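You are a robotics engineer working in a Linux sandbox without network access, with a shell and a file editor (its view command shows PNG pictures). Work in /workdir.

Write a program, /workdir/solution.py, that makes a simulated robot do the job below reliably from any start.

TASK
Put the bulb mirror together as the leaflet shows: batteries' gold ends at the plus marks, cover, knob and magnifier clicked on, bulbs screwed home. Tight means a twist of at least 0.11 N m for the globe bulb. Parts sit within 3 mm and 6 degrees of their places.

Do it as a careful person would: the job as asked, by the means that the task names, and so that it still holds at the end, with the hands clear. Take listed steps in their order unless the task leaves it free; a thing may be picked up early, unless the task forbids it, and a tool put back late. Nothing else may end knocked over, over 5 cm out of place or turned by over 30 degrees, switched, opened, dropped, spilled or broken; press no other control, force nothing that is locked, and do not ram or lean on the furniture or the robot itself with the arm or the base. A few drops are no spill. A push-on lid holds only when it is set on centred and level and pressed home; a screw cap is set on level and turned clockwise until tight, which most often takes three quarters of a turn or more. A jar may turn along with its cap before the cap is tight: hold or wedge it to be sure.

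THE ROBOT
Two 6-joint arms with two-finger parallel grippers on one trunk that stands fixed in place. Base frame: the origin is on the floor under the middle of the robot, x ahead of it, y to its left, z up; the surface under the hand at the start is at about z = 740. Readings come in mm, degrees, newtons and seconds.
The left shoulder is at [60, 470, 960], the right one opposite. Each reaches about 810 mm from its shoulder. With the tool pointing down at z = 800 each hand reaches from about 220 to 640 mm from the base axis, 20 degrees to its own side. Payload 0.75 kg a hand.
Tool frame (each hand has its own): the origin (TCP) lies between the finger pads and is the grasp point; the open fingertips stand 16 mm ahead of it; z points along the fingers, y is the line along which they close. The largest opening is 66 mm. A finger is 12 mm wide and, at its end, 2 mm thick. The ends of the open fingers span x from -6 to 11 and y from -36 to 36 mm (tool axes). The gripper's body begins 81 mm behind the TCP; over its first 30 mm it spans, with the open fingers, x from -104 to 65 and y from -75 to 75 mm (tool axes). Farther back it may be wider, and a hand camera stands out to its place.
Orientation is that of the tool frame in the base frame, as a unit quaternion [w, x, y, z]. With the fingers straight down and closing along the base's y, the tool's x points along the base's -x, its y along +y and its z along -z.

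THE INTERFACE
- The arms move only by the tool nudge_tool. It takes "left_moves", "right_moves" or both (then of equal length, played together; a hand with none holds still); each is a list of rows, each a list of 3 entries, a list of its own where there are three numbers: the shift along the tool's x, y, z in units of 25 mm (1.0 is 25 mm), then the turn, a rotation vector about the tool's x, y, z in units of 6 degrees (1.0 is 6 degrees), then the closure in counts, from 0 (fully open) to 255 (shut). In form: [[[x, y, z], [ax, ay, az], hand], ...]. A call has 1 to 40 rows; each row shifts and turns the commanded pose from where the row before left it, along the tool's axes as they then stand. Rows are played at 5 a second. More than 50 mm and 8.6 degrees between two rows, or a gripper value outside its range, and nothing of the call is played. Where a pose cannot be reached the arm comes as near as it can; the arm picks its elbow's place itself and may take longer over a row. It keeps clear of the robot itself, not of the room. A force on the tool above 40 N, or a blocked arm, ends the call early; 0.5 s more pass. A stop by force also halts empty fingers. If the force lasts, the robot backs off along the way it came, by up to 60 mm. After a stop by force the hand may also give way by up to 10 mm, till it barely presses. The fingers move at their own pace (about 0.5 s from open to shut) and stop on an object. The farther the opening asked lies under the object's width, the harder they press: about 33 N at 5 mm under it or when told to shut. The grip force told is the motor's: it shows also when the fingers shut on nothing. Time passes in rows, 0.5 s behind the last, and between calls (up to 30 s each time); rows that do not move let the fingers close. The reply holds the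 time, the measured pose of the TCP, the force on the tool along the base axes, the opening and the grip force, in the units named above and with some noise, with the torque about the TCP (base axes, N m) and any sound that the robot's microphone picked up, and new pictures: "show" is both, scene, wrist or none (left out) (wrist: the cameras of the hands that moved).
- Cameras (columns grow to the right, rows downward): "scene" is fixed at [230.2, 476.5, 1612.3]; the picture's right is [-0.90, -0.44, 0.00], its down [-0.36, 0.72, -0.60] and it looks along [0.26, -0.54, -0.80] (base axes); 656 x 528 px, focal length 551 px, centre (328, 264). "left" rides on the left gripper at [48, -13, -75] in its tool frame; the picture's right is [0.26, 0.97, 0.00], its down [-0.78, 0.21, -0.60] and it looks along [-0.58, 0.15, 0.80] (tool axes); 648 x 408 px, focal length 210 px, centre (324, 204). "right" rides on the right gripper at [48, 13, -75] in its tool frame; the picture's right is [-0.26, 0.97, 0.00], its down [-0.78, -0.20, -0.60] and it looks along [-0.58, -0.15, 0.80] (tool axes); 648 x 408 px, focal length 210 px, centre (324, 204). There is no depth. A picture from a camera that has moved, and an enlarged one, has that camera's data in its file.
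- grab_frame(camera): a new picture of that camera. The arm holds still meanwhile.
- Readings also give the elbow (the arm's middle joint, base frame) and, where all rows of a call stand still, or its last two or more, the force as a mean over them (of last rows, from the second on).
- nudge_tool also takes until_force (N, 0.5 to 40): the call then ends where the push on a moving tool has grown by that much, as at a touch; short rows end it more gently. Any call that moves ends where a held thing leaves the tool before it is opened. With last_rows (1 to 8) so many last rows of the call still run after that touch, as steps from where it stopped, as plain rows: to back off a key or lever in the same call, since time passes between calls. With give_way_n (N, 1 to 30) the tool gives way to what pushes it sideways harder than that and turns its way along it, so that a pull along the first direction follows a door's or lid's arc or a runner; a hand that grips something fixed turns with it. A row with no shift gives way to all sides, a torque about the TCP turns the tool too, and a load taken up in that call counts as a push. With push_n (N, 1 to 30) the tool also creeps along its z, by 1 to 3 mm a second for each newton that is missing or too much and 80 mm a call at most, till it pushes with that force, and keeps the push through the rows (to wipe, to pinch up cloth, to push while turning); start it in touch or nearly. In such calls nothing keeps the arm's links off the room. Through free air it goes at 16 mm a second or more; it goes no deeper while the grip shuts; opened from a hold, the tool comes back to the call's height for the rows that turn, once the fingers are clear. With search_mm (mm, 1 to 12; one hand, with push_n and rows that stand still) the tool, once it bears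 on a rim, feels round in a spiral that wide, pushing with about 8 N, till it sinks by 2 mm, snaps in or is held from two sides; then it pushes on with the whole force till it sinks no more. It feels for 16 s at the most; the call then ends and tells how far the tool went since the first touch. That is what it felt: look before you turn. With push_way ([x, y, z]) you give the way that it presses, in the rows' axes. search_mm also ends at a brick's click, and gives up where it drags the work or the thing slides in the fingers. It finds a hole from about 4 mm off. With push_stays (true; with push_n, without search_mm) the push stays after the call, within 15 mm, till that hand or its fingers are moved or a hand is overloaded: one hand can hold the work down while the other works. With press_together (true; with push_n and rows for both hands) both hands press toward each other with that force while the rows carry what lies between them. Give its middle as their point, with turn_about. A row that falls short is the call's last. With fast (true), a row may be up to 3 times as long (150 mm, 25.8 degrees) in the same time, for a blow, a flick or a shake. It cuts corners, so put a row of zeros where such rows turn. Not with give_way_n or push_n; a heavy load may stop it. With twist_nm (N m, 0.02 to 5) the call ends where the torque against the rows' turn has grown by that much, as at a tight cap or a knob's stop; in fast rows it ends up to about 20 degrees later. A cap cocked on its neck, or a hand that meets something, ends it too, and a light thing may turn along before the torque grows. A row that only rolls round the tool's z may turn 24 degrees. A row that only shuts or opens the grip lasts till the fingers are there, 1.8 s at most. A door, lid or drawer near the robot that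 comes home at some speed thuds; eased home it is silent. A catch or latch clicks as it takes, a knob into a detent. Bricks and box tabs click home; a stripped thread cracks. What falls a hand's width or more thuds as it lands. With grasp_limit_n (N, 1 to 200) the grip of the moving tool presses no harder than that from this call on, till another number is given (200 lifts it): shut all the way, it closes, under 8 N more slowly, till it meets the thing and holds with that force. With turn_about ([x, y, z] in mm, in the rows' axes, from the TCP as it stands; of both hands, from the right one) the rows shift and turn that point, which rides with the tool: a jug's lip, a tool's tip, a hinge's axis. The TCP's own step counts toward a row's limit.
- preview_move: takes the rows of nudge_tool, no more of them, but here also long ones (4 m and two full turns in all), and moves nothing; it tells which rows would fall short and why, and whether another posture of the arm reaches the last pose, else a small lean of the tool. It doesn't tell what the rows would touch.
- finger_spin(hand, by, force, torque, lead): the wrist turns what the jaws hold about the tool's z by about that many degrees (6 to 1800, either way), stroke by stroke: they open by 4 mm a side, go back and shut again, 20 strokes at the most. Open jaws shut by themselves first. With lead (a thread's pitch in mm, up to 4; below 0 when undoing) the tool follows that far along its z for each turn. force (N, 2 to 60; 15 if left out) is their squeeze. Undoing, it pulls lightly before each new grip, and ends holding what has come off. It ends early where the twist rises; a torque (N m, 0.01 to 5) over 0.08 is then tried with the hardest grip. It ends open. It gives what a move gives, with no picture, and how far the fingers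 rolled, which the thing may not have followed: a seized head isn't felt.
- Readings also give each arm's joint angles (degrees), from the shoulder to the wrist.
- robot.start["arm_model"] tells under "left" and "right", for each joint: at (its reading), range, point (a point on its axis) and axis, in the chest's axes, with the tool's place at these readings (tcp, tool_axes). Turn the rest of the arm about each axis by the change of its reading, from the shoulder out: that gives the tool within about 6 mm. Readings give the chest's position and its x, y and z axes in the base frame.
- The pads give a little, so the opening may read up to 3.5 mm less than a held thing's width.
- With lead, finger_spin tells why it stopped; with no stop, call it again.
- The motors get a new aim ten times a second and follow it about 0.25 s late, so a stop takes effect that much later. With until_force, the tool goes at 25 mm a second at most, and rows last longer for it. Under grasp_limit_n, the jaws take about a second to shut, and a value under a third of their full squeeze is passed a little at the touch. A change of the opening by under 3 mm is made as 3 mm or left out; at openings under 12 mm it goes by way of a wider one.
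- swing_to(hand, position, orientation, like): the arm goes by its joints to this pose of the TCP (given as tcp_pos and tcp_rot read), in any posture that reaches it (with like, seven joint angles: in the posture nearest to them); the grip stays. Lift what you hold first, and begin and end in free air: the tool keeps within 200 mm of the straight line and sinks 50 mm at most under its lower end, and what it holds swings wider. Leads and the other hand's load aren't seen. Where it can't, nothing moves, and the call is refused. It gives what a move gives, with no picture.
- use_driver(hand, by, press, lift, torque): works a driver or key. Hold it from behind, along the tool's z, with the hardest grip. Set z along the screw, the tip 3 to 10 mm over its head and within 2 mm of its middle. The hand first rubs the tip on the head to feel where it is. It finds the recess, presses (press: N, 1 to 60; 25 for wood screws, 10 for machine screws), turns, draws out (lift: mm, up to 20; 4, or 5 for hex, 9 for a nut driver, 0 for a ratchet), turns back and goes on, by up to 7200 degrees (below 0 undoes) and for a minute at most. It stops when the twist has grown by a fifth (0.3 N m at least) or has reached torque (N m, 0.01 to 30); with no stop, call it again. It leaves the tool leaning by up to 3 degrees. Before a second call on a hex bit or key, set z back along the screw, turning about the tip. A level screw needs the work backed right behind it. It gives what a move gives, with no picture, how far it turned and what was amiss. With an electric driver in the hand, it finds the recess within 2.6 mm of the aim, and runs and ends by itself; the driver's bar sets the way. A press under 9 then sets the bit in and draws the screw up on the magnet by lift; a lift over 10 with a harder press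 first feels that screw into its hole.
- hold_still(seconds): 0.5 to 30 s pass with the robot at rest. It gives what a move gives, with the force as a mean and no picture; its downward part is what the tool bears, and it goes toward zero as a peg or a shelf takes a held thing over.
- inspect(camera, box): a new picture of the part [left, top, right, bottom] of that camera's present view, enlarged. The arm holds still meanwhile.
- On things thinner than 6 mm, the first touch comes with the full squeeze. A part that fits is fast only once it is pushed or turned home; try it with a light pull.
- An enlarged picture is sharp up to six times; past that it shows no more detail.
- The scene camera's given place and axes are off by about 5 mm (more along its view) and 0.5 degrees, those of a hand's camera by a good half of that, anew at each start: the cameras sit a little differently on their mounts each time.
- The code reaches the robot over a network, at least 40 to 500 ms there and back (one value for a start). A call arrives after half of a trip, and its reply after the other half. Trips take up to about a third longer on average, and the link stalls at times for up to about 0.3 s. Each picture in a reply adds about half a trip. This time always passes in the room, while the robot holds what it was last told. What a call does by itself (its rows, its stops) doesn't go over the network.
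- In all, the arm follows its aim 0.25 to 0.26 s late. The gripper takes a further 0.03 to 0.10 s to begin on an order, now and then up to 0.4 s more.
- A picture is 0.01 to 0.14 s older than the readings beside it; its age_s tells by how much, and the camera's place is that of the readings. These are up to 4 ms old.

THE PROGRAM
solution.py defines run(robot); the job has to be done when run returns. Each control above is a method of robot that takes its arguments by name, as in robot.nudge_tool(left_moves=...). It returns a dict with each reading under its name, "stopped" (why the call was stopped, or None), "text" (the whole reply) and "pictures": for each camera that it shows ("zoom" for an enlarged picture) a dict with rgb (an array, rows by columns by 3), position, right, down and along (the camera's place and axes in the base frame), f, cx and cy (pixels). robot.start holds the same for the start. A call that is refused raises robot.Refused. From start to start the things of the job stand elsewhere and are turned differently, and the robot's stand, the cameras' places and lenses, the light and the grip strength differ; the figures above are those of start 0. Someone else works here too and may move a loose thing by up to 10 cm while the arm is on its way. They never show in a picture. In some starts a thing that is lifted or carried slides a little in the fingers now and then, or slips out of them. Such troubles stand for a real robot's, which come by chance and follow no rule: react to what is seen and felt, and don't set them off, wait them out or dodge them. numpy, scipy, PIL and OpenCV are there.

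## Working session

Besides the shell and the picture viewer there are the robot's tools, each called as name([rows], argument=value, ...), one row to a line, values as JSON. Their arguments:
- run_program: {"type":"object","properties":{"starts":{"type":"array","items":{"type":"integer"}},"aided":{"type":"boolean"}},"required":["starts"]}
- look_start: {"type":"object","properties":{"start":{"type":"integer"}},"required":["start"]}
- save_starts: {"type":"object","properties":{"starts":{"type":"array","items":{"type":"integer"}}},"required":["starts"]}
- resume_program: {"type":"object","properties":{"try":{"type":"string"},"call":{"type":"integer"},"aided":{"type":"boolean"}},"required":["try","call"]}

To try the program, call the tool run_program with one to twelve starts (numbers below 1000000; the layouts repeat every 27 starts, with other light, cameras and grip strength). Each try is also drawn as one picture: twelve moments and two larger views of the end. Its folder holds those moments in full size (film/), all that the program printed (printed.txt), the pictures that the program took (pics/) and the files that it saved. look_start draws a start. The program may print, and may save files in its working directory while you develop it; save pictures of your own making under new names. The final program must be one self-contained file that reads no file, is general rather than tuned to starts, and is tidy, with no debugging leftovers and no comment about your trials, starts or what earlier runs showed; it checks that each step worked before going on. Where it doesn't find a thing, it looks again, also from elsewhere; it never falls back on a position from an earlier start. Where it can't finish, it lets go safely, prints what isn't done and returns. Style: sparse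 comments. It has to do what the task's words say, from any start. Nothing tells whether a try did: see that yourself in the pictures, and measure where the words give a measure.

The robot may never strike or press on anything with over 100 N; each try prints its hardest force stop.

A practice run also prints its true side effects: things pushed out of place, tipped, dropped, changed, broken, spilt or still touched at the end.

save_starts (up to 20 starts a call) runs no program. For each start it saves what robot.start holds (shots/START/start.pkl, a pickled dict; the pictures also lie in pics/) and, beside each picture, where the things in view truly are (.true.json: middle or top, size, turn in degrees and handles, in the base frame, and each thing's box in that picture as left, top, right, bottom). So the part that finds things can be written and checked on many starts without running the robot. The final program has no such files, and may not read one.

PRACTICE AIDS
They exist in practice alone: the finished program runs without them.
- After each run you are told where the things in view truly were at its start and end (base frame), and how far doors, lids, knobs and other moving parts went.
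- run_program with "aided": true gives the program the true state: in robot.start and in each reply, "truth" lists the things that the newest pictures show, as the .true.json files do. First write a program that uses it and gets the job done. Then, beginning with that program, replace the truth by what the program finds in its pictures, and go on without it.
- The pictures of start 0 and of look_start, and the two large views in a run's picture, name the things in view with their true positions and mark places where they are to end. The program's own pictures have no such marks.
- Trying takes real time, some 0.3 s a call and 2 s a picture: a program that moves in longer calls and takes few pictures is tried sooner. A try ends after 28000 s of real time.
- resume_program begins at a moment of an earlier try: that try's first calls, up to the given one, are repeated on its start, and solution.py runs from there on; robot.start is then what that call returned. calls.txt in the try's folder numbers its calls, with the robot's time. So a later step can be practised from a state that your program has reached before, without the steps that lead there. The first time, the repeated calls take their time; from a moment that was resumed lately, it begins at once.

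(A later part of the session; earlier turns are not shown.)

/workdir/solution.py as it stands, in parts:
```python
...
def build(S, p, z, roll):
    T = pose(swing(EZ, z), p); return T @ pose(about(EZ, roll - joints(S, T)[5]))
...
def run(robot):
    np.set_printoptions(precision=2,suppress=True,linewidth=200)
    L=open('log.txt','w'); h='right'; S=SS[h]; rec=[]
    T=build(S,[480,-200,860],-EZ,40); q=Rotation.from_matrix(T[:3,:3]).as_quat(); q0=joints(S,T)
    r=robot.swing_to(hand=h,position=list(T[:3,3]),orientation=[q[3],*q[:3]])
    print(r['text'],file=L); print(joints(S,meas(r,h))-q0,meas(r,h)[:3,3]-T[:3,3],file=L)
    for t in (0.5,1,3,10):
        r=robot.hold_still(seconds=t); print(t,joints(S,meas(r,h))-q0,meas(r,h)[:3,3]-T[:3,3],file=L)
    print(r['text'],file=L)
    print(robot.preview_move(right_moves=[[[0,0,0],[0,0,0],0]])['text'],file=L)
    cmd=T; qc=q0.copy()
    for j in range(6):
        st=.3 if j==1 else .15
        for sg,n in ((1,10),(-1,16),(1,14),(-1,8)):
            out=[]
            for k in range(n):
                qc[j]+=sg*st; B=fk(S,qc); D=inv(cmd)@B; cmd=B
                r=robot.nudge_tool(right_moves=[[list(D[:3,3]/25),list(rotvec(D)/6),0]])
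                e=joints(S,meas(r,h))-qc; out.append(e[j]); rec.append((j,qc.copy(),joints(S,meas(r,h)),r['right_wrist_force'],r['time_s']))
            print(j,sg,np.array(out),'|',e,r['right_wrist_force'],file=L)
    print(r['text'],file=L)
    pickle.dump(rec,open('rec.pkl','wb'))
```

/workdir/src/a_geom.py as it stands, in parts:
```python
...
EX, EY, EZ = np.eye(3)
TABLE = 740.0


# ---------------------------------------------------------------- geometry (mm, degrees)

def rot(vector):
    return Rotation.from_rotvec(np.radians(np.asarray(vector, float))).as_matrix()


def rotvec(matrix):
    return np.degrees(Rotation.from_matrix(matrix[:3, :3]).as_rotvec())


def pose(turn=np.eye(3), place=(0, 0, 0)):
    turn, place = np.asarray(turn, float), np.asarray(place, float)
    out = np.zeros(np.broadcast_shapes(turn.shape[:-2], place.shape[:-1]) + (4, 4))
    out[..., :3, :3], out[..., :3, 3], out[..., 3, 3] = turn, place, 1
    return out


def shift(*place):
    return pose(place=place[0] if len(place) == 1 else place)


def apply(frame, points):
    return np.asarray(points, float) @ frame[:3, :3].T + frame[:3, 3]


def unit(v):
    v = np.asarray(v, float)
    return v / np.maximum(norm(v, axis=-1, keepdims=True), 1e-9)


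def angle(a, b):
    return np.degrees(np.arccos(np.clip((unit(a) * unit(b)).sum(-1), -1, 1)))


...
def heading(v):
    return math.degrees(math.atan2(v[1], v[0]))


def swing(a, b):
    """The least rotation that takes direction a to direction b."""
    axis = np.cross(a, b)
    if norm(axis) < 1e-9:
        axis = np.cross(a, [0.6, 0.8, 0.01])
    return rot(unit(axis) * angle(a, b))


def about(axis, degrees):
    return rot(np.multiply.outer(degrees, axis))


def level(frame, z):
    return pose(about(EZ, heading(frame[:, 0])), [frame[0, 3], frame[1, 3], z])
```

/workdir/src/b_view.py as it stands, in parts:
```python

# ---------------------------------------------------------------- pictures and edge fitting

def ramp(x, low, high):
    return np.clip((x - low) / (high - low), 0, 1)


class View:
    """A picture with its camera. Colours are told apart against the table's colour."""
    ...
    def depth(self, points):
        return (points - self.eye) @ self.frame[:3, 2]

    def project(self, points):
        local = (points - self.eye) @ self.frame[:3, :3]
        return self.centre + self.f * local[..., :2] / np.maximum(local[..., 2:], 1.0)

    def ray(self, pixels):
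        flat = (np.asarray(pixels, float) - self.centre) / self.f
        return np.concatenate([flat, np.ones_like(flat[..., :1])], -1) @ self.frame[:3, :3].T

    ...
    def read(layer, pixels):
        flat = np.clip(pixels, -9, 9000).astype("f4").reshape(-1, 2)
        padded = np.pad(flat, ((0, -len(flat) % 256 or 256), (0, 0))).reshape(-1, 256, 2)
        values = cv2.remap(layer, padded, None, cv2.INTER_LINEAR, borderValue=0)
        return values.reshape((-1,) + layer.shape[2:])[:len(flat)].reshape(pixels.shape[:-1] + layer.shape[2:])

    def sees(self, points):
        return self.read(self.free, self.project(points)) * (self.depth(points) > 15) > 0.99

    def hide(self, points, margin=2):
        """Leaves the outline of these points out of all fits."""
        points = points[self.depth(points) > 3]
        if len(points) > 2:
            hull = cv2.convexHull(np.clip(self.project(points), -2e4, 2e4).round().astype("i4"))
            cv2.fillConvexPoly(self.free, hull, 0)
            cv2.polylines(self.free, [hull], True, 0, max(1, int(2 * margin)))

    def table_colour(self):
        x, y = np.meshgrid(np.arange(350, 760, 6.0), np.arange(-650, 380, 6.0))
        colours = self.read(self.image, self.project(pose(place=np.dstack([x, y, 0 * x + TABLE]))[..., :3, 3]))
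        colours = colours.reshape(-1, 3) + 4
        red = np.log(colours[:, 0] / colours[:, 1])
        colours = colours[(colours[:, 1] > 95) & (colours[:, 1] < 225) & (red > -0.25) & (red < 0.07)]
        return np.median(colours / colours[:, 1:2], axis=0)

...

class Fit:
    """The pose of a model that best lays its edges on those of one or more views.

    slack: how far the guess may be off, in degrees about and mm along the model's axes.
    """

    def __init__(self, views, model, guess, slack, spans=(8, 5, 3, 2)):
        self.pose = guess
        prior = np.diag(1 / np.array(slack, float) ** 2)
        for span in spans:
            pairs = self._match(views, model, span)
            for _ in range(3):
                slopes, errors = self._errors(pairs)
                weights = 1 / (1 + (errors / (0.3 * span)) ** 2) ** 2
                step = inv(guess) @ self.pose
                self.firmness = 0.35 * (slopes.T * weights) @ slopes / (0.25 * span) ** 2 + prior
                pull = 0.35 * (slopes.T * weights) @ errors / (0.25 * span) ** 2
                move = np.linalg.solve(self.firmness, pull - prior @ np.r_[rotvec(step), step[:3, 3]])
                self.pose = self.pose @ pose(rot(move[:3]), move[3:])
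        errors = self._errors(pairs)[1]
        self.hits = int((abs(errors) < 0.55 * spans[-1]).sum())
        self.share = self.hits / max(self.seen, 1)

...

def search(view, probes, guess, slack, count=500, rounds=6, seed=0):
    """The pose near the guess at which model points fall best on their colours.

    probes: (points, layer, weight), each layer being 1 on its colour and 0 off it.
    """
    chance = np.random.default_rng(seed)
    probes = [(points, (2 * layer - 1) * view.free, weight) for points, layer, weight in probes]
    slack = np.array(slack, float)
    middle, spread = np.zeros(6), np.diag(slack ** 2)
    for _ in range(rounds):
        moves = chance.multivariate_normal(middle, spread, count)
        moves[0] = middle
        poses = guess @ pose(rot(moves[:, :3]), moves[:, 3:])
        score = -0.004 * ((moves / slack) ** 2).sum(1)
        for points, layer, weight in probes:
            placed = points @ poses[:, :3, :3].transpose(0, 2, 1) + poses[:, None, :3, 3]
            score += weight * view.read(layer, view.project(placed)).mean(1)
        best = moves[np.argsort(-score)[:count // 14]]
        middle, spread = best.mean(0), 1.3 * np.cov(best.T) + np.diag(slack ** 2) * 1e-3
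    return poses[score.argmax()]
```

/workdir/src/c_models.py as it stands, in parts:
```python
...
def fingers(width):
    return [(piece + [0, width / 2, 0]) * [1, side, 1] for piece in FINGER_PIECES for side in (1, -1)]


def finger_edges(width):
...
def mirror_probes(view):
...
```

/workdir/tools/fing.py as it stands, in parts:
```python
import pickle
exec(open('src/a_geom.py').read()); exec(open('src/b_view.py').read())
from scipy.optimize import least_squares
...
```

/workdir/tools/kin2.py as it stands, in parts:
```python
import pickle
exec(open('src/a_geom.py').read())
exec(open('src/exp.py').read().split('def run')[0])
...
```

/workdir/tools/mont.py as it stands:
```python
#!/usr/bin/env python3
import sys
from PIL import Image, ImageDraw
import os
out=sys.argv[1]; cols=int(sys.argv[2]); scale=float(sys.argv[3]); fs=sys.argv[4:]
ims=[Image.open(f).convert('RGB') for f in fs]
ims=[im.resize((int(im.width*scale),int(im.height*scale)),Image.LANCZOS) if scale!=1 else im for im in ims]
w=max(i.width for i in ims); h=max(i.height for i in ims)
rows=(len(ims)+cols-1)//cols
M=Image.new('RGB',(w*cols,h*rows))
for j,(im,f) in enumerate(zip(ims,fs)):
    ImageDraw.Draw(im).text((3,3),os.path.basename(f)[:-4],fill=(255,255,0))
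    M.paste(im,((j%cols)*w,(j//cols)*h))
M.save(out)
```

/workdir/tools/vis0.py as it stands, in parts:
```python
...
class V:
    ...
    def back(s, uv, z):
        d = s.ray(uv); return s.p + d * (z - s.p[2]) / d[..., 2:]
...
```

```bash
cd /workdir; python - <<'E'
import re
s=open('src/a_geom.py').read()
s=s.replace('''def rot(vector):
    return Rotation.from_rotvec(np.radians(np.asarray(vector, float))).as_matrix()
''','''def rot(vector):
    vector = np.radians(np.asarray(vector, float))
    size = norm(vector, axis=-1)[..., None, None]
    cross = np.cross(np.eye(3), vector[..., None, :])
    return np.eye(3) + np.sinc(size / math.pi) * cross + np.sinc(size / math.tau) ** 2 / 2 * cross @ cross
''')
s=s.replace('''    return np.degrees(Rotation.from_matrix(matrix[:3, :3]).as_rotvec())''','''    return np.degrees(Rotation.from_matrix(matrix[..., :3, :3]).as_rotvec())''')
s=s.replace('''def apply(frame, points):
    return np.asarray(points, float) @ frame[:3, :3].T + frame[:3, 3]
''','''def moved(step):
    """The pose of a step: three turns, then three shifts."""
    step = np.asarray(step, float)
    return pose(rot(step[..., :3]), step[..., 3:])


def step_of(frame):
    return np.concatenate([rotvec(frame), frame[..., :3, 3]], -1)


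def apply(frame, points):
    place = frame[..., None, :3, 3] if frame.ndim > 2 else frame[:3, 3]
    return np.asarray(points, float) @ frame[..., :3, :3].swapaxes(-1, -2) + place


def slopes_of(function, x, nudge=0.01):
    return np.column_stack([(function(x + d) - function(x - d)) / (2 * nudge) for d in nudge * np.eye(len(x))])
''')
s=s.replace('''    return math.degrees(math.atan2(v[1], v[0]))''','''    return np.degrees(np.arctan2(v[..., 1], v[..., 0]))''')
s=s.replace('''    axis = np.cross(a, b)
    if norm(axis) < 1e-9:
        axis = np.cross(a, [0.6, 0.8, 0.01])
    return rot(unit(axis) * angle(a, b))''','''    return rot(unit(np.cross(a, np.add(b, [1e-7, 2e-7, 0]))) * angle(a, b)[..., None])''')
s=s.replace('''def level(frame, z):
    return pose(about(EZ, heading(frame[:, 0])), [frame[0, 3], frame[1, 3], z])''','''def flat(x, y, z, turn):
    return pose(about(EZ, turn), [x, y, z])''')
open('src/a_geom.py','w').write(s)

s=open('src/b_view.py').read()
s=s.replace('''        flat = (np.asarray(pixels, float) - self.centre) / self.f
        return np.concatenate([flat, np.ones_like(flat[..., :1])], -1) @ self.frame[:3, :3].T''','''        slant = (np.asarray(pixels, float) - self.centre) / self.f
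        return np.concatenate([slant, np.ones_like(slant[..., :1])], -1) @ self.frame[:3, :3].T''')
s=s.replace('''        flat = np.clip(pixels, -9, 9000).astype("f4").reshape(-1, 2)
        padded = np.pad(flat, ((0, -len(flat) % 256 or 256), (0, 0))).reshape(-1, 256, 2)''','''        listed = np.clip(pixels, -9, 9000).astype("f4").reshape(-1, 2)
        padded = np.pad(listed, ((0, -len(listed) % 256 or 256), (0, 0))).reshape(-1, 256, 2)''').replace('[:len(flat)]','[:len(listed)]')
s=s.replace('''        x, y = np.meshgrid(np.arange(350, 760, 6.0), np.arange(-650, 380, 6.0))
        colours = self.read(self.image, self.project(pose(place=np.dstack([x, y, 0 * x + TABLE]))[..., :3, 3]))
        colours = colours.reshape(-1, 3) + 4''','''        colours = self.read(self.image, self.project(GROUND[GROUND[..., 0] > 350])) + 4''')
s=s.replace('''def ramp(''','''CELL = 5.0
GROUND = np.stack(np.meshgrid(np.arange(230, 860, CELL), np.arange(-760, 560, CELL), [TABLE], indexing="ij"), -1)[:, :, 0]


def ramp(''',1)
s=s.replace('''    slack: how far the guess may be off, in degrees about and mm along the model's axes.
    """

    def __init__(self, views, model, guess, slack, spans=(8, 5, 3, 2)):
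        self.pose = guess
        prior = np.diag(1 / np.array(slack, float) ** 2)''','''    slack: how far the guess may be off, in degrees about and mm along the model's axes.
    """

    def __init__(self, views, model, guess, slack, spans=(8, 5, 3, 2), start=None):
        self.pose = guess if start is None else start
        prior = inv(spread_of(slack))''')
s=s.replace('''                step = inv(guess) @ self.pose
''','')
s=s.replace('''                move = np.linalg.solve(self.firmness, pull - prior @ np.r_[rotvec(step), step[:3, 3]])
                self.pose = self.pose @ pose(rot(move[:3]), move[3:])''','''                pull -= prior @ step_of(inv(guess) @ self.pose)
                self.pose = self.pose @ moved(np.linalg.solve(self.firmness, pull))''')
s=s.replace('''class Fit:''','''def spread_of(slack):
    return slack if np.ndim(slack) == 2 else np.diag(np.square(slack, dtype=float))


class Fit:''')
s=s[:s.index('def search(')]+'''def search(view, probes, guess, slack, count=500, rounds=6):
    """The pose near the guess at which model points fall best on their colours, and its score.

    probes: (points, layer, weight), each layer being 1 on its colour and 0 off it.
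    """
    probes = [(points, (2 * layer - 1) * view.free, weight) for points, layer, weight in probes]
    prior = spread_of(slack)
    middle, spread = np.zeros(6), prior
    for _ in range(rounds):
        steps = CHANCE.multivariate_normal(middle, spread, count)
        steps[0] = middle
        poses = guess @ moved(steps)
        score = -0.004 * (steps @ inv(prior) * steps).sum(1)
        for points, layer, weight in probes:
            score += weight * view.read(layer, view.project(apply(poses, points))).mean(1)
        best = steps[np.argsort(-score)[:count // 14]]
        middle, spread = best.mean(0), 1.3 * np.cov(best.T) + prior * 1e-3
    return poses[score.argmax()], score.max() / sum(weight for _, _, weight in probes)


def sweep(view, probes, z):
    """The level pose, anywhere on the table, at which model points fall best on their colours."""
    pixels = view.project(GROUND + (z - TABLE) * EZ)
    maps = [view.read((2 * layer - 1) * view.free, pixels) for _, layer, _ in probes]
    found = []
    for turn in range(0, 360, 10):
        score = 0
        for (points, _, weight), ground in zip(probes, maps):
            kernel = np.zeros((87, 87), "f4")
            cells = (points @ about(EZ, turn).T / CELL).round().astype(int) + 43
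            np.add.at(kernel, (cells[:, 0], cells[:, 1]), weight / len(points))
            score = score + cv2.filter2D(ground, -1, kernel, borderType=cv2.BORDER_CONSTANT)
        found.append((score.max(), *GROUND.reshape(-1, 3)[score.argmax(), :2], z, turn))
    return flat(*max(found)[1:])
'''
open('src/b_view.py','w').write(s)
s=open('src/a_geom.py').read().replace('TABLE = 740.0\n','TABLE = 740.0\nCHANCE = np.random.default_rng(0)\n'); open('src/a_geom.py','w').write(s)
E
cat > src/d_arm.py <<'E'


# ---------------------------------------------------------------- the arms

UPPER_ARM, FOREARM, HAND = 305.9, 300.0, 199.75
OPENING = 66.0
# How far joint zeros, the shoulder's seat and the tool's seat may be off their readings.
ARM_DOUBT = np.array([1.2, 0.6, 0.7, 3, 1.5, 1.2, 0.3, 0.3, 0.3, 4, 3, 1.5, 0.3, 0.3, 0.3, 0.6, 0.6, 0.8])
JOINT_PLAY = np.array([0.04, 0.04, 0.06, 0.1, 0.1, 0.1])
FRICTION = np.array([0.17, 1.1, 0.33, 0.22, 0.25, 0.22])
SAG = np.array([0, 1.4, 0, 0, 0.05, 0])


class Trouble(Exception):
    pass


def forward(q):
    """Tool pose and elbow, seen from the shoulder, for swivel, shoulder, elbow, twist, bend and roll."""
    swivel = about(EZ, q[..., 0])
    elbow = UPPER_ARM * (swivel @ about(EY, q[..., 1]))[..., 2]
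    forearm = swivel @ about(EY, q[..., 1] + 90 - q[..., 2])
    turn = forearm @ about(EX, q[..., 3]) @ about(EY, q[..., 4] + 90) @ about(EZ, q[..., 5])
    return pose(turn, elbow + FOREARM * forearm[..., 0] + HAND * turn[..., 2]), elbow


def backward(frame):
    wrist = frame[..., :3, 3] - HAND * frame[..., :3, 2]
    far = np.clip(norm(wrist, axis=-1), 50, UPPER_ARM + FOREARM - 0.1)
    swivel = heading(wrist)
    elbow = np.degrees(np.arccos((UPPER_ARM ** 2 + FOREARM ** 2 - far ** 2) / (2 * UPPER_ARM * FOREARM)))
    shoulder = angle(wrist, EZ) - np.degrees(np.arccos((UPPER_ARM ** 2 + far ** 2 - FOREARM ** 2) / (2 * UPPER_ARM * far)))
    turn = (about(EZ, swivel) @ about(EY, shoulder + 90 - elbow)).swapaxes(-1, -2) @ frame[..., :3, :3]
    twist, bend = np.degrees(np.arctan2(turn[..., 1, 2], -turn[..., 2, 2])), angle(turn[..., 2], EX)
    roll = heading(((about(EX, twist) @ about(EY, bend + 90)).swapaxes(-1, -2) @ turn)[..., 0])
    return np.stack([swivel, shoulder, elbow, twist, bend, roll], -1)


def leeway(q):
    """Degrees left before the first joint comes to the end of its useful range."""
    low, high = np.array([-110, -25, 50, -110, 14, -170]), np.array([110, 80, 163, 110, 122, 170])
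    return np.minimum(q - low, high - q).min(-1)


def between(a, b, count):
    shares = np.arange(1, count + 1)[:, None] / count
    return pose(a[:3, :3] @ rot(shares * rotvec(inv(a) @ b)), a[:3, 3] + shares * (b - a)[:3, 3])


class Arm:
    """One arm. Poses are true ones in the base frame; joints are as the motors read them."""

    def __init__(self, robot, side):
        self.robot, self.side, self.reading = robot, side, dict(robot.start)
        self.sign = sign = 1 if side == "left" else -1
        self.shoulder = np.add(robot.start["arm_model"][side]["point"][1], robot.start["chest position"]).round()
        self.given_mount = pose([[0.2562 * sign, -0.7757, -0.5768], [0.9666, 0.2053 * sign, 0.1531 * sign],
                                 [0, -0.5968, 0.8024]], (48.2, -12.75 * sign, -74.8))
        self.mount = self.given_mount
        self.bias = self.read("tcp_pos") - self.shoulder - self.reported(robot.start["pictures"][side])[:3, 3]
        self.errors = np.zeros(18)
        self.lead = np.array([-SAG, FRICTION - SAG, -FRICTION - SAG])
        self.closure = 0
        self.note(robot.start)
        self.aim, self.aim_known = self.q, False

    def read(self, name):
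        return np.array(self.reading[f"{self.side}_{name}"], float)

    def reported(self, picture):
        return shift(-self.shoulder) @ View.given(picture) @ inv(self.given_mount)

    def note(self, reply):
        self.reading.update(reply)
        w, *xyz = self.read("tcp_rot")
        tool = pose(Rotation.from_quat([*xyz, w]).as_matrix(), self.read("tcp_pos") - self.bias - self.shoulder)

        def misfit(q):
            frame, elbow = forward(q)
            return np.r_[step_of(inv(tool) @ frame) * [2, 2, 2, 1, 1, 1], elbow + self.shoulder - self.read("elbow")]

        q = backward(tool)
        for _ in range(2):
            q = q - np.linalg.lstsq(slopes_of(misfit, q), misfit(q), rcond=1e-3)[0]
        self.q, self.width = q, float(self.read("width"))

    def call(self, control, **arguments):
        reply = getattr(self.robot, control)(**arguments)
        self.note(reply)
        return reply

    def frame_at(self, q, errors=None):
        errors = self.errors if errors is None else errors
        return shift(self.shoulder) @ moved(errors[6:12]) @ forward(q + errors[:6])[0] @ moved(errors[12:])

    def joints_for(self, frame):
        seat = shift(self.shoulder) @ moved(self.errors[6:12])
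        return backward(inv(seat) @ frame @ inv(moved(self.errors[12:]))) - self.errors[:6]

    @property
    def frame(self):
        return self.frame_at(self.q)

    def pointing(self, place, way, roll=0):
        """The tool pose at this place whose z points this way, with the wrist at this roll."""
        frame = pose(swing(EZ, way), place)
        return frame @ pose(about(EZ, roll - self.joints_for(frame)[..., 5]))

    def command(self, aims, rest=0, **options):
        """Plays the motors' aims as rows. A stop ends it."""
        rows, here = [], forward(self.aim)[0]
        for aim in aims:
            step = step_of(inv(here) @ forward(aim)[0])
            for q in np.linspace(self.aim, aim, int(max(norm(step[:3]) / 7.8, norm(step[3:]) / 42)) + 2)[1:]:
                there = forward(q)[0]
                step, here = step_of(inv(here) @ there), there
                rows.append([(step[3:] / 25).tolist(), (step[:3] / 6).tolist(), self.closure])
            self.aim = aim
        rows += [[[0, 0, 0], [0, 0, 0], self.closure]] * rest
        show = options.pop("show", "none")
        while True:
            part, rows = rows[:40], rows[40:]
            reply = self.call("nudge_tool", **{self.side + "_moves": part}, show="none" if rows else show, **options)
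            if reply["stopped"]:
                self.forget_aim()
            if reply["stopped"] or not rows:
                return reply

    def forget_aim(self):
        self.aim, self.aim_known = self.q, False

    def renew_aim(self):
        """In free air, makes the commanded pose a known one again."""
        if not self.aim_known:
            frame = forward(self.q - SAG)[0]
            x, y, z, w = Rotation.from_matrix(frame[:3, :3]).as_quat()
            try:
                self.call("swing_to", hand=self.side, position=(frame[:3, 3] + self.shoulder).tolist(), orientation=[w, x, y, z])
            except self.robot.Refused:
                return
            self.aim, self.aim_known = backward(frame), True

    def follow(self, path, learn=True, **options):
        """Follows a path of joint angles, aiming ahead of each joint by what friction holds it back."""
        mark, way, aims, each = self.q, np.zeros(6, int), [], np.arange(6)
        for q in path:
            moves = abs(q - mark) > 0.09
            way, mark = np.where(moves, np.sign(q - mark), way).astype(int), np.where(moves, q, mark)
            aims.append(q + self.lead[way, each])
        reply = self.command(aims, **options)
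        if learn and not reply["stopped"]:
            self.lead[way, each] += abs(way) * np.clip(0.45 * (path[-1] - self.q), -0.3, 0.3)
            usual = np.outer([0, 1, -1], FRICTION) - SAG
            self.lead = np.clip(self.lead, usual - FRICTION - 0.25, usual + FRICTION + 0.25)
        return reply

    def line(self, start, goal, pace):
        step = step_of(inv(start) @ goal)
        frames = between(start, goal, int(max(norm(step[3:]) / pace, norm(step[:3]) / 5)) + 1)
        if norm(step[3:]) > 6:
            frames = np.concatenate([frames[:-1], between([start, *frames][-2], goal, 4)[[1, 2, 3]]])
        return list(self.joints_for(frames))

    def go(self, goal, pace=20, **options):
        return self.follow(self.line(self.frame, goal, pace), **options)

    def travel(self, goal, height, **options):
        """Rises to the height, swings over and comes straight down on the goal."""
        start = self.frame
        up, over = (shift(0, 0, max(0, height - frame[2, 3])) @ frame for frame in (start, goal))
        a, b = self.joints_for(up), self.joints_for(over)
        path = self.line(start, up, 30) if up[2, 3] > start[2, 3] + 1 else []
        count = int(max(abs(b - a).max() / 7, norm((over - up)[:3, 3]) / 36)) + 1
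        path += list(np.linspace(a, b, count + 1)[1:])
        path += self.line(over, goal, 25) if over[2, 3] > goal[2, 3] + 1 else []
        reply = self.follow(path, learn=False, **options)
        if reply["stopped"]:
            raise Trouble(f"the {self.side} arm was stopped on its way: {reply['stopped']}")
        return reply

    def settle(self, goal, point=(0, 0, 0), within=0.8, tries=6):
        """Brings a point of the tool to where the goal has it; the height matters less."""
        for _ in range(tries):
            miss = apply(self.frame, point) - apply(goal, point)
            if norm(miss * [1, 1, 0.4]) < within and norm(rotvec(inv(goal) @ self.frame)) < 1:
                return True
            self.go(goal)
        return False

    def grip(self, opening, **options):
        self.closure = int(round(255 * (1 - np.clip(opening, 0, OPENING) / OPENING)))
        return self.command([], rest=1, **options)
E
cat > src/e_rig.py <<'E'


# ---------------------------------------------------------------- cameras and their calibration

def mount_by_fingers(arm, view):
    """The hand camera's true place, from where the fingers show in its picture."""
    points, ways = finger_edges(arm.width)
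    tool = view.frame @ inv(arm.mount)
    placed, dark = apply(tool, points), view.layer("dark")
    pixels = view.project(placed)
    along = unit(view.project(apply(tool, points + 0.05 * ways)) - pixels)
    out = np.column_stack([-along[:, 1], along[:, 0]])
    beside = [apply(inv(tool), view.eye + view.ray(pixels + k * out) * view.depth(placed)[:, None]) for k in (-3, 3, -8, 9)]
    start = search(view, zip(beside, (dark, 1 - dark) * 2, (1, 1, 0.5, 0.5)), tool, (0.1, 0.1, 0.1, 3, 3, 3))[0]

    def edges(_, frame):
        yield apply(frame, points), ways @ frame[:3, :3].T, ("dark", None, BRIGHTER)

    fit = Fit([view], edges, start, (0.25, 0.25, 0.25, 4, 4, 4), (4, 3, 2))
    return inv(fit.pose) @ view.frame, fit.share


class Rig:
    """Both arms and the cameras. Every look at the mirror also teaches how far their readings are off."""

    LEFT, RIGHT, SCENE, MIRROR = slice(0, 18), slice(18, 36), slice(36, 42), slice(42, 45)

    def __init__(self, robot):
        self.robot = robot
        self.left, self.right = self.arms = Arm(robot, "left"), Arm(robot, "right")
        self.state = np.zeros(45)
        self.left.errors, self.right.errors = self.state[self.LEFT], self.state[self.RIGHT]
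        self.spread = spread_of(np.r_[ARM_DOUBT, ARM_DOUBT, 0.5, 0.5, 0.5, 5, 5, 7, 50, 50, 20])
        self.balance = {name: View(picture).table_colour() for name, picture in robot.start["pictures"].items()}
        self.overview = robot.start["pictures"]["scene"]

    def mirror_at(self, state):
        x, y, turn = state[self.MIRROR]
        return flat(x, y, MIRROR_TOP, turn)

    @property
    def mirror(self):
        return self.mirror_at(self.state)

    def expect_mirror(self, frame, doubt):
        self.state[self.MIRROR] = *frame[:2, 3], heading(frame[:, 0])
        self.spread[self.MIRROR], self.spread[:, self.MIRROR] = 0, 0
        self.spread[self.MIRROR, self.MIRROR] = spread_of([doubt, doubt, doubt / 2.5])

    def scene_view(self, picture):
        given = View.given(picture)
        view = View(picture, given @ moved(self.state[self.SCENE]), self.balance["scene"])
        view.frame_at, view.arm = lambda state: given @ moved(state[self.SCENE]), None
        for arm in self.arms:
            for piece in arm_pieces(arm):
                view.hide(piece)
        return view

    def hand_view(self, arm, picture, masked=True):
        q, part = backward(arm.reported(picture)), self.LEFT if arm is self.left else self.RIGHT
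        view = View(picture, arm.frame_at(q) @ arm.mount, self.balance[arm.side])
        view.frame_at, view.arm, view.tool = lambda state: arm.frame_at(q, state[part]) @ arm.mount, arm, arm.frame_at(q)
        for piece in fingers(arm.width) if masked else ():
            view.hide(apply(view.tool, piece))
        return view

    def look(self, arm, reply=None):
        reply = reply if reply and reply["pictures"] else arm.call("grab_frame", camera=arm.side)
        return self.hand_view(arm, reply["pictures"][arm.side])

    def zoom(self, points):
        """An enlarged scene picture that holds these points."""
        whole = self.scene_view(self.overview)
        pixels, size = whole.project(points), np.array([whole.width, whole.height])
        half = size / 2 * np.clip((np.ptp(pixels, axis=0) / size).max(), 1 / 6, 1)
        middle = np.clip((pixels.min(0) + pixels.max(0)) / 2, half, size - half)
        box = [int(v) for v in np.r_[middle - half, middle + half].round()]
        return self.scene_view(self.robot.inspect(camera="scene", box=box)["pictures"]["zoom"])

    def fit_mirror(self, view, least=0.8):
        """Fits the mirror in a view and learns from it. Gives its pose as this view has it, or None."""
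        def misfit(state, seen):
            return step_of(inv(seen) @ inv(view.frame_at(state)) @ self.mirror_at(state))

        def foresee(state, seen):
            slopes = slopes_of(lambda x: misfit(x, seen), state)
            play = np.r_[JOINT_PLAY, np.zeros(12), JOINT_PLAY, np.zeros(21)]
            return slopes, slopes @ spread_of(play) @ slopes.T + spread_of([0.05, 0.05, 0.05, 0.2, 0.2, 0.2])

        slopes, noise = foresee(self.state, inv(view.frame) @ self.mirror)
        slack = 2 * (slopes @ self.spread @ slopes.T + noise) + spread_of([0.3, 0.3, 0.3, 1, 1, 1])
        fit = Fit([view], mirror_edges, self.mirror, slack)
        for _ in range(3):
            if fit.share < 0.87:
                start = search(view, mirror_probes(view), self.mirror, slack)[0]
                fit = max(fit, Fit([view], mirror_edges, self.mirror, slack, start=start), key=lambda f: f.share)
        view.fit = fit
        if fit.share < least or fit.hits < 40:
            return None
        seen, state = inv(view.frame) @ fit.pose, self.state
        for _ in range(3):
            slopes, noise = foresee(state, seen)
            gain = self.spread @ slopes.T @ inv(slopes @ self.spread @ slopes.T + noise + inv(fit.firmness))
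            state = self.state + gain @ (slopes @ (state - self.state) - misfit(state, seen))
        self.state[:] = state
        self.spread -= gain @ slopes @ self.spread
        view.frame = view.frame_at(state)
        if view.arm:
            view.tool = view.frame @ inv(view.arm.mount)
        return view.frame @ seen

    def park(self, arm):
        """Takes the arm to where it hides least of the table from the scene camera."""
        view = View(self.overview)
        choices = []
        for x, y, z in [(x, y, z) for x in (200, 280) for y in (250, 400, 550, 680) for z in (940, 1020)]:
            goal = arm.pointing([x, arm.sign * y, z], -EZ)
            view.free[:] = 1
            for piece in arm_pieces(arm, arm.joints_for(goal)):
                view.hide(piece)
            if leeway(arm.joints_for(goal)) > 0:
                choices.append((view.sees(GROUND[WORKPLACE]).mean() + y * 1e-5, x, y, z))
        _, x, y, z = max(choices)
        goal = arm.pointing([x, arm.sign * y, z], -EZ)
        if norm((goal - arm.frame)[:3, 3]) > 30:
            arm.travel(goal, 930)
            arm.renew_aim()

    def find_mirror(self):
        """Looks for the mirror anywhere on the table, from above and then from each hand."""
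        for arm in self.arms:
            self.park(arm)
        for arm in (None, None, self.right, self.left):
            if arm:
                view = self.look(arm, arm.travel(arm.pointing([380, arm.sign * 120, 1030], -EZ), 1000, rest=2, show="wrist"))
            else:
                self.overview = self.robot.grab_frame(camera="scene")["pictures"]["scene"]
                view = self.scene_view(self.overview)
            self.expect_mirror(sweep(view, mirror_probes(view), MIRROR_TOP), 12)
            if self.fit_mirror(view if arm else self.zoom(apply(self.mirror, box((-175, 175), (-140, 140), (0,)))), 0.7) is not None:
                return
            if arm:
                self.park(arm)
        raise Trouble("the mirror was not found")

    def viewpoint(self, arm, roll, height):
        """A pose near this roll and height from which the hand's camera has the mirror well in view."""
        count, mirror = 600, self.mirror
        places = mirror[:3, 3] + CHANCE.uniform([-230, -220, height - 10], [10, 220, height + 10], (count, 3))
        ways = unit(CHANCE.normal(0, 0.25, (count, 3)) * [1, 1, 0] - EZ)
        frames = arm.pointing(places, ways, roll + CHANCE.uniform(-20, 20, count))
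        eye = View(self.robot.start["pictures"][arm.side], arm.mount)
        for piece in fingers(OPENING):
            eye.hide(piece)
        marks = apply(inv(frames) @ mirror, FRAME_EDGE[0][::4])
        score = eye.sees(marks).mean(1) + eye.sees(apply(inv(frames) @ mirror, BODY_EDGE[0][::4])).mean(1)
        score -= norm(marks.mean(1), axis=1) / 250 + angle(ways, -EZ) / 100
        return frames[np.argmax(score - 9 * (leeway(arm.joints_for(frames)) < 4))]

    def calibrate(self, arm):
        mounts, good = [], 0
        for roll, height in [(0, 190), (60, 110), (130, 110), (0, 90), (-60, 110), (-130, 110), (-30, 140), (30, 140), (0, 170)]:
            reply = arm.travel(self.viewpoint(arm, roll, height), MIRROR_TOP + 90, rest=2, show="wrist")
            mount, share = mount_by_fingers(arm, self.hand_view(arm, reply["pictures"][arm.side], masked=False))
            if share > 0.6:
                mounts.append(step_of(inv(arm.given_mount) @ mount))
                arm.mount = arm.given_mount @ moved(np.median(mounts, axis=0))
            good += self.fit_mirror(self.look(arm, reply)) is not None
            if good == 6:
                break
        if good < 3 or not mounts:
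            raise Trouble(f"the {arm.side} hand's camera could not be calibrated")


WORKPLACE = (abs(GROUND[..., 0] - 540) < 230) & (abs(GROUND[..., 1] + 100) < 540)


def arm_pieces(arm, q=None):
    """Convex pieces that together hold the arm."""
    q = arm.q if q is None else q
    tool, elbow = arm.frame_at(q), arm.shoulder + forward(q)[1]
    wrist, ball = apply(tool, -HAND * EZ), 55 * np.vstack([np.eye(3), -np.eye(3), box(*[(-0.6, 0.6)] * 3)])
    return [np.vstack([arm.shoulder + 1.3 * ball, elbow + ball]), np.vstack([elbow + ball, wrist + ball]),
            apply(tool, box((-104, 70), (-75, 75), (-170, -70))), apply(tool, box((-20, 20), (-50, 50), (-70, 17)))]
E
cat > src/dev.py <<'E'


# ---- development harness (not part of the final program)
import pickle, time, traceback, sys
np.set_printoptions(precision=2, suppress=True, linewidth=220)
_LOG = open('log.txt', 'w')
def log(*a):
    print(f'[{DEV["n"]:4d} {DEV["t"]:6.1f}]', *a, file=_LOG); _LOG.flush()
DEV = dict(n=0, t=0, rec=[], truth={}, views=[])
class Spy:
    def __init__(s, robot): s.r = robot; s.start = robot.start; s.Refused = robot.Refused; DEV['truth'] = robot.start.get('truth', [])
    def __getattr__(s, name):
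        def f(**k):
            r = getattr(s.r, name)(**k); DEV['n'] += 1; DEV['t'] = r.get('time_s', DEV['t'])
            if r.get('truth') and r.get('pictures'): DEV['truth'] = r['truth']
            DEV['rec'].append((DEV['n'], name, k, {a: b for a, b in r.items() if a not in ('pictures', 'truth')}))
            extra = [l for l in r.get('text', '').split('\n') if not l.startswith(('left_', 'right_', 'time_s', 'chest', 'left joints', 'right joints')) and name not in ('inspect', 'grab_frame')]
            if extra and any(extra): log('   text:', name, ' | '.join(extra)[:400])
            return r
        return f
def keep(tag, view, **more):
    DEV['views'].append(dict(tag=tag, n=DEV['n'], rgb=cv2.imencode('.png', view.raw)[1], frame=view.frame.copy(), f=view.f, centre=view.centre, balance=view.balance,
        free=cv2.imencode('.png', (view.free * 255).astype('u1'))[1], tool=getattr(view, 'tool', None), side=view.arm.side if getattr(view, 'arm', None) else 'scene',
        width=view.arm.width if getattr(view, 'arm', None) else None, truth=DEV['truth'], **more))
def dump():
    pickle.dump(DEV, open('dev.pkl', 'wb'))
def _spy_fit(self, view, *a, _f=Rig.fit_mirror, **k):
    before = self.mirror.copy(); frame0 = view.frame.copy()
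    out = _f(self, view, *a, **k)
    cam = step_of(inv(frame0 @ inv(view.fit.pose) @ before) @ frame0) if 0 else None
    tool = getattr(view, 'tool', view.frame)[:3, 3]
    log('fit_mirror', view.arm.side if view.arm else 'scene', 'share %.2f hits %d' % (view.fit.share, view.fit.hits), 'innov', step_of(inv(before) @ view.fit.pose),
        'resid', None if out is None else step_of(inv(self.mirror) @ out), 'M', self.state[42:])
    keep('mirror', view, mirror=self.mirror if out is None else out, fit=view.fit.pose, share=view.fit.share, frame0=frame0)
    return out
Rig.fit_mirror = _spy_fit
def truth(name): return [t for t in DEV['truth'] if name in t['name']]
def save_rig(rig, **more):
    return dict(state=rig.state.copy(), spread=rig.spread.copy(), balance=rig.balance, arms=[{k: v for k, v in a.__dict__.items() if k not in ('robot', 'reading', 'errors')} for a in rig.arms], **more)
E
cat > src/exp.py <<'E'
def run(robot):
    robot = Spy(robot)
    try:
        rig = Rig(robot); log(rig.balance)
        rig.find_mirror(); log('truth', truth('mirror'))
        for arm in rig.arms:
            rig.calibrate(arm); log(arm.side, 'errors', arm.errors, 'mount', step_of(inv(arm.given_mount) @ arm.mount))
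            # survey
            for place in ([430, 230 if arm.sign > 0 else -430, 1000],):
                v = rig.look(arm, arm.travel(arm.pointing(place, unit([-.3, 0, -1])), 950, rest=2, show='wrist')); keep('survey', v)
                keep('surveyzoom', rig.hand_view(arm, robot.inspect(camera=arm.side, box=[162, 80, 486, 284])['pictures']['zoom']))
            for k in range(3):
                goal = arm.pointing([CHANCE.uniform(380, 480), arm.sign * CHANCE.uniform(50, 200), 880], unit([CHANCE.uniform(0, .5), CHANCE.uniform(-.3, .3), -1]), CHANCE.uniform(-90, 90))
                arm.travel(shift(0, 0, 15) @ goal, 900); out = []
                for i in range(5):
                    arm.go(goal); out.append((arm.frame - goal)[:3, 3])
                for i in range(4):
                    goal = shift(0, 0, -4) @ goal; arm.go(goal); out.append((arm.frame - goal)[:3, 3])
                log('settle', *[o.round(1) for o in out]); log(arm.lead[1], arm.lead[2])
            rig.park(arm)
        ws = []
        for o in (60, 50, 40, 30, 20, 10, 0, 10, 30, 50, 66): rig.left.grip(o); ws.append(rig.left.width)
        log('widths', ws)
        rig.overview = robot.grab_frame(camera='scene')['pictures']['scene']; keep('scene', rig.scene_view(rig.overview))
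        for y in ((40, 430), (-640, -200)):
            keep('scenezoom', rig.zoom(box((320, 780), y, (750,))))
        log('M', rig.state[42:], 'scene', rig.state[36:42])
    except Exception:
        log(traceback.format_exc()); print(traceback.format_exc())
    dump()
E
cat > build.sh <<'E'
#!/bin/bash
# usage: build.sh exp|dev|final
cd /workdir
case $1 in
 exp) cat src/[a-w]_*.py src/dev.py src/${2:-exp}.py > solution.py;;
 dev) cat src/[a-w]_*.py src/dev.py src/dev_run.py > solution.py;;
 final) cat src/[a-w]_*.py > solution.py;;
esac
python -c "import ast;ast.parse(open('solution.py').read())"
E
chmod +x build.sh; ./build.sh exp
cat > tools/fake.py <<'E'
# offline smoke test: ideal robot that replays start pictures
import pickle,sys,os,tempfile
os.chdir(tempfile.mkdtemp()); print(os.getcwd())
g={}; exec(open('/workdir/solution.py').read(),g); np=g['np']
class R:
    class Refused(Exception): pass
    def __init__(s,k):
        s.start=pickle.load(open(f'/workdir/shots/{k}/start.pkl','rb'))
for k in map(int,sys.argv[1:]):
    r=R(k); rig=g['Rig'](r); a=rig.left
    print(k,a.q,a.bias,a.shoulder,rig.balance)
    print(abs(a.joints_for(a.frame)-a.q).max(), g['leeway'](a.q))
    v=rig.scene_view(rig.overview); import time; t=time.time(); M=g['sweep'](v,g['mirror_probes'](v),766); print(M[:2,3],g['heading'](M[:,0]),time.time()-t)
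    rig.expect_mirror(M,12); t=time.time(); print(rig.fit_mirror(v,.6) is not None,v.fit.share,rig.state[42:],time.time()-t)
    t=time.time(); print(a.joints_for(rig.viewpoint(a,60,110)),time.time()-t)
E
python tools/fake.py 0 3 12
```

```text
/tmp/tmpty72z2py
0 [-50.31  19.07 110.39   0.01  92.15 -50.31] [ 0.54 -0.49  0.64] [ 60. 470. 960.] {'scene': array([0.94, 1.  , 1.  ], dtype=float32), 'right': array([0.94, 1.  , 0.97], dtype=float32), 'left': array([0.96, 1.  , 0.95], dtype=float32)}
1.4210854715202004e-14 29.845682194400567
[480.  25.] -170.0 0.5744764804840088
False 0.10795454545454546 [ 480.   25. -170.] 0.4502584934234619
[-51.2   52.42 129.55   6.86  72.18  59.22] 0.014318466186523438
3 [-50.1   18.54 108.2   -0.04  90.33 -49.98] [-0.64 -0.57  0.63] [ 60. 470. 960.] {'scene': array([0.94, 1.  , 0.98], dtype=float32), 'right': array([0.92, 1.  , 0.98], dtype=float32), 'left': array([0.97, 1.  , 0.96], dtype=float32)}
7.105427357601002e-14 31.671339507780885
[425. 315.] 70.0 0.5981450080871582
False 0.06914893617021277 [425. 315.  70.] 0.4571833610534668
[-16.77  13.71  67.84   1.42  59.15  60.61] 0.014322996139526367
12 [-50.8   22.23 107.74   0.15  86.38 -50.7 ] [ 0.34 -0.65  0.6 ] [ 60. 470. 960.] {'scene': array([0.93, 1.  , 0.97], dtype=float32), 'right': array([0.94, 1.  , 0.97], dtype=float32), 'left': array([0.95, 1.  , 0.95], dtype=float32)}
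2.842170943040401e-14 35.616033429612045
[ 350. -385.] 99.99999999999999 0.5532605648040771
False 0.0970873786407767 [ 350. -385.  100.] 0.433025598526001
[-76.81  80.56 177.92   4.64  95.14  41.91] 0.012312173843383789
```

run_program(starts=[0,11,23], aided=true)

```text
start 0: the program ran to its end; ended at 5 s after 1 calls; force stops 0; side effects: none; picture: runs/012_start0/film.png
truly, at the start (base frame, mm): bulb mirror middle [525.0, -100.0, 762.0], turned -90.0 degrees; battery middle [347.0, 133.0, 747.0], turned -170.0 degrees; battery middle [491.0, 73.0, 747.0], turned 1.0 degrees; battery cover middle [437.0, 219.0, 756.0], turned 106.0 degrees; dimmer knob middle [386.0, -294.0, 748.0], turned -58.0 degrees; round magnifier middle [506.0, -521.0, 755.0], turned 7.0 degrees; globe bulb middle [526.0, 309.0, 762.0], turned 63.0 degrees; globe bulb middle [595.0, 297.0, 760.0], turned 105.0 degrees; globe bulb middle [587.0, 152.0, 775.0], turned -85.0 degrees; globe bulb middle [543.0, -378.0, 760.0], turned -85.0 degrees; globe bulb middle [521.0, -449.0, 760.0], turned -173.0 degrees; globe bulb middle [580.0, -515.0, 775.0], turned -85.0 degrees; battery tray middle [536.0, 213.0, 749.0], turned -85.0 degrees
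truly, at the end (base frame, mm): bulb mirror middle [525.0, -100.0, 762.0], turned -90.0 degrees; battery middle [347.0, 133.0, 747.0], turned -170.0 degrees; battery middle [491.0, 73.0, 747.0], turned 1.0 degrees; battery cover middle [437.0, 219.0, 756.0], turned 106.0 degrees; dimmer knob middle [386.0, -294.0, 748.0], turned -58.0 degrees; round magnifier middle [506.0, -521.0, 755.0], turned 7.0 degrees; globe bulb middle [526.0, 309.0, 762.0], turned 63.0 degrees; globe bulb middle [595.0, 297.0, 760.0], turned 105.0 degrees; globe bulb middle [587.0, 152.0, 775.0], turned -85.0 degrees; globe bulb middle [543.0, -378.0, 760.0], turned -85.0 degrees; globe bulb middle [521.0, -449.0, 760.0], turned -173.0 degrees; globe bulb middle [580.0, -515.0, 775.0], turned -85.0 degrees
Traceback (most recent call last):
  File "solution.py", line 852, in run
    rig.find_mirror(); log('truth', truth('mirror'))
    ~~~~~~~~~~~~~~~^^
  File "solution.py", line 756, in find_mirror
    self.park(arm)
    ~~~~~~~~~^^^^^
  File "solution.py", line 750, in park
    arm.travel(goal, 930)
    ~~~~~~~~~~^^^^^^^^^^^
  File "solution.py", line 610, in travel
    raise Trouble(f"the {self.side} arm was stopped on its way: {reply['stopped']}")
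<run_path>.Trouble: the left arm was stopped on its way: stopped in row 17 (left hand): the arm was blocked (hand on something outside); the commanded pose is now the measured one

start 11: the program ran to its end; ended at 5 s after 1 calls; force stops 0; side effects: none; picture: runs/012_start11/film.png
truly, at the start (base frame, mm): bulb mirror middle [552.0, -123.0, 762.0], turned 8.0 degrees; battery middle [405.0, 143.0, 747.0], turned 31.0 degrees; battery middle [446.0, 70.0, 747.0], turned -152.0 degrees; battery cover middle [470.0, 215.0, 756.0], turned -90.0 degrees; dimmer knob middle [459.0, -356.0, 753.0], turned -15.0 degrees; round magnifier middle [508.0, -547.0, 750.0], turned -173.0 degrees; globe bulb middle [645.0, 287.0, 760.0], turned 161.0 degrees; globe bulb middle [553.0, 237.0, 760.0], turned 105.0 degrees; globe bulb middle [582.0, 118.0, 762.0], turned -167.0 degrees; globe bulb middle [559.0, -345.0, 775.0], turned -80.0 degrees; globe bulb middle [606.0, -411.0, 760.0], turned 54.0 degrees; globe bulb middle [543.0, -476.0, 760.0], turned -62.0 degrees; battery tray middle [565.0, 215.0, 749.0], turned -90.0 degrees
truly, at the end (base frame, mm): bulb mirror middle [552.0, -123.0, 762.0], turned 8.0 degrees; battery middle [405.0, 143.0, 747.0], turned 31.0 degrees; battery middle [446.0, 70.0, 747.0], turned -152.0 degrees; battery cover middle [470.0, 215.0, 756.0], turned -90.0 degrees; dimmer knob middle [459.0, -356.0, 753.0], turned -15.0 degrees; round magnifier middle [508.0, -547.0, 750.0], turned -173.0 degrees; globe bulb middle [645.0, 287.0, 760.0], turned 161.0 degrees; globe bulb middle [553.0, 237.0, 760.0], turned 105.0 degrees; globe bulb middle [582.0, 118.0, 762.0], turned -167.0 degrees; globe bulb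 middle [559.0, -345.0, 775.0], turned -80.0 degrees; globe bulb middle [606.0, -411.0, 760.0], turned 54.0 degrees; globe bulb middle [543.0, -476.0, 760.0], turned -62.0 degrees
Traceback (most recent call last):
  File "solution.py", line 852, in run
    rig.find_mirror(); log('truth', truth('mirror'))
    ~~~~~~~~~~~~~~~^^
  File "solution.py", line 756, in find_mirror
    self.park(arm)
    ~~~~~~~~~^^^^^
  File "solution.py", line 750, in park
    arm.travel(goal, 930)
    ~~~~~~~~~~^^^^^^^^^^^
  File "solution.py", line 610, in travel
    raise Trouble(f"the {self.side} arm was stopped on its way: {reply['stopped']}")
<run_path>.Trouble: the left arm was stopped on its way: stopped in row 20 (left hand): the arm was blocked (hand on something outside); the commanded pose is now the measured one

start 23: the program ran to its end; ended at 4 s after 1 calls; force stops 0; side effects: none; picture: runs/012_start23/film.png
truly, at the start (base frame, mm): bulb mirror middle [562.0, -91.0, 762.0], turned -93.0 degrees; battery middle [469.0, 260.0, 752.0], turned -90.0 degrees; battery middle [475.0, 207.0, 752.0], turned -177.0 degrees; battery cover middle [420.0, 215.0, 756.0], turned -90.0 degrees; dimmer knob middle [448.0, -296.0, 748.0], turned 138.0 degrees; round magnifier middle [461.0, -519.0, 755.0], turned 118.0 degrees; globe bulb middle [511.0, 372.0, 755.0], turned 111.0 degrees; globe bulb middle [610.0, 308.0, 761.0], turned -158.0 degrees; globe bulb middle [542.0, 185.0, 760.0], turned 92.0 degrees; globe bulb middle [565.0, -380.0, 760.0], turned -10.0 degrees; globe bulb middle [549.0, -466.0, 760.0], turned -83.0 degrees; globe bulb middle [538.0, -541.0, 760.0], turned 179.0 degrees; battery tray middle [515.0, 215.0, 749.0], turned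 -90.0 degrees
truly, at the end (base frame, mm): bulb mirror middle [562.0, -91.0, 762.0], turned -93.0 degrees; battery middle [469.0, 260.0, 752.0], turned -90.0 degrees; battery middle [475.0, 207.0, 752.0], turned -177.0 degrees; battery cover middle [420.0, 215.0, 756.0], turned -90.0 degrees; dimmer knob middle [448.0, -296.0, 748.0], turned 138.0 degrees; round magnifier middle [461.0, -519.0, 755.0], turned 118.0 degrees; globe bulb middle [511.0, 372.0, 755.0], turned 111.0 degrees; globe bulb middle [610.0, 308.0, 761.0], turned -158.0 degrees; globe bulb middle [542.0, 185.0, 760.0], turned 92.0 degrees; globe bulb middle [565.0, -380.0, 760.0], turned -10.0 degrees; globe bulb middle [549.0, -466.0, 760.0], turned -83.0 degrees; globe bulb middle [538.0, -541.0, 760.0], turned 179.0 degrees
Traceback (most recent call last):
  File "solution.py", line 852, in run
    rig.find_mirror(); log('truth', truth('mirror'))
    ~~~~~~~~~~~~~~~^^
  File "solution.py", line 756, in find_mirror
    self.park(arm)
    ~~~~~~~~~^^^^^
  File "solution.py", line 750, in park
    arm.travel(goal, 930)
    ~~~~~~~~~~^^^^^^^^^^^
  File "solution.py", line 610, in travel
    raise Trouble(f"the {self.side} arm was stopped on its way: {reply['stopped']}")
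<run_path>.Trouble: the left arm was stopped on its way: stopped in row 16 (left hand): the arm was blocked (hand on something outside); the commanded pose is now the measured one
```

```bash
cd /workdir; cut -c1-250 runs/012_start0/log.txt; for s in 11 23; do grep -v settle runs/012_start$s/log.txt | grep -E "fit_m|Error|Trouble|text" | cut -c1-170; done
```

```text
[   0    0.0] {'scene': array([0.94, 1.  , 1.  ], dtype=float32), 'right': array([0.94, 1.  , 0.97], dtype=float32), 'left': array([0.96, 1.  , 0.95], dtype=float32)}
[   1    4.6]    text: nudge_tool stops so far: 1 | stopped in row 17 (left hand): the arm was blocked (hand on something outside); the commanded pose is now the measured one
[   1    4.6] Traceback (most recent call last):
  File "solution.py", line 852, in run
    rig.find_mirror(); log('truth', truth('mirror'))
    ~~~~~~~~~~~~~~~^^
  File "solution.py", line 756, in find_mirror
    self.park(arm)
    ~~~~~~~~~^^^^^
  File "solution.py", line 750, in park
    arm.travel(goal, 930)
    ~~~~~~~~~~^^^^^^^^^^^
  File "solution.py", line 610, in travel
    raise Trouble(f"the {self.side} arm was stopped on its way: {reply['stopped']}")
<run_path>.Trouble: the left arm was stopped on its way: stopped in row 17 (left hand): the arm was blocked (hand on something outside); the commanded pose is now the measured one

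[   1    5.0]    text: nudge_tool stops so far: 1 | stopped in row 20 (left hand): the arm was blocked (hand on something outside); the commanded pose is now the measured
    raise Trouble(f"the {self.side} arm was stopped on its way: {reply['stopped']}")
<run_path>.Trouble: the left arm was stopped on its way: stopped in row 20 (left hand): the arm was blocked (hand on something outside); the commanded pose is now the mea
[   1    4.3]    text: nudge_tool stops so far: 1 | stopped in row 16 (left hand): the arm was blocked (hand on something outside); the commanded pose is now the measured
    raise Trouble(f"the {self.side} arm was stopped on its way: {reply['stopped']}")
<run_path>.Trouble: the left arm was stopped on its way: stopped in row 16 (left hand): the arm was blocked (hand on something outside); the commanded pose is now the mea
```

```bash
cd /workdir; python - <<'E'
import pickle
for s in (0,11,23):
    d=pickle.load(open(f'runs/012_start{s}/dev.pkl','rb')); r=d['rec'][0]; print(len(r[2]['left_moves']),{k:r[3][k] for k in ('left_tcp_pos','left_elbow','left_wrist_force','left_joint angles')})
E
ls runs/012_start0/film; tools/mont.py /tmp/a.png 2 1 $(ls runs/012_start0/film/*.png | tail -1) $(ls runs/012_start23/film/*.png | tail -1)
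```

```text
17 {'left_tcp_pos': [321.0, 622.4, 1026.3], 'left_elbow': [57.9, 469.0, 1265.7], 'left_wrist_force': [-0.2, 0.6, -0.9], 'left_joint angles': [-32.2, -11.7, 0.0, 109.3, 3.0, 80.3, -2.2]}
20 {'left_tcp_pos': [321.5, 620.9, 1027.0], 'left_elbow': [60.1, 470.2, 1266.1], 'left_wrist_force': [-1.5, -1.7, -1.8], 'left_joint angles': [-31.9, -11.1, 0.0, 108.7, 3.1, 81.4, -4.0]}
16 {'left_tcp_pos': [321.1, 620.3, 1022.7], 'left_elbow': [61.9, 471.1, 1265.8], 'left_wrist_force': [0.0, 0.1, -0.9], 'left_joint angles': [-31.2, -10.8, 0.0, 109.2, 2.1, 81.1, -5.7]}
00_0s.png
01_0s.png
02_0s.png
03_0s.png
04_0s.png
05_0s.png
06_5s.png
07_5s.png
08_5s.png
09_5s.png
10_5s.png
11_5s.png
```

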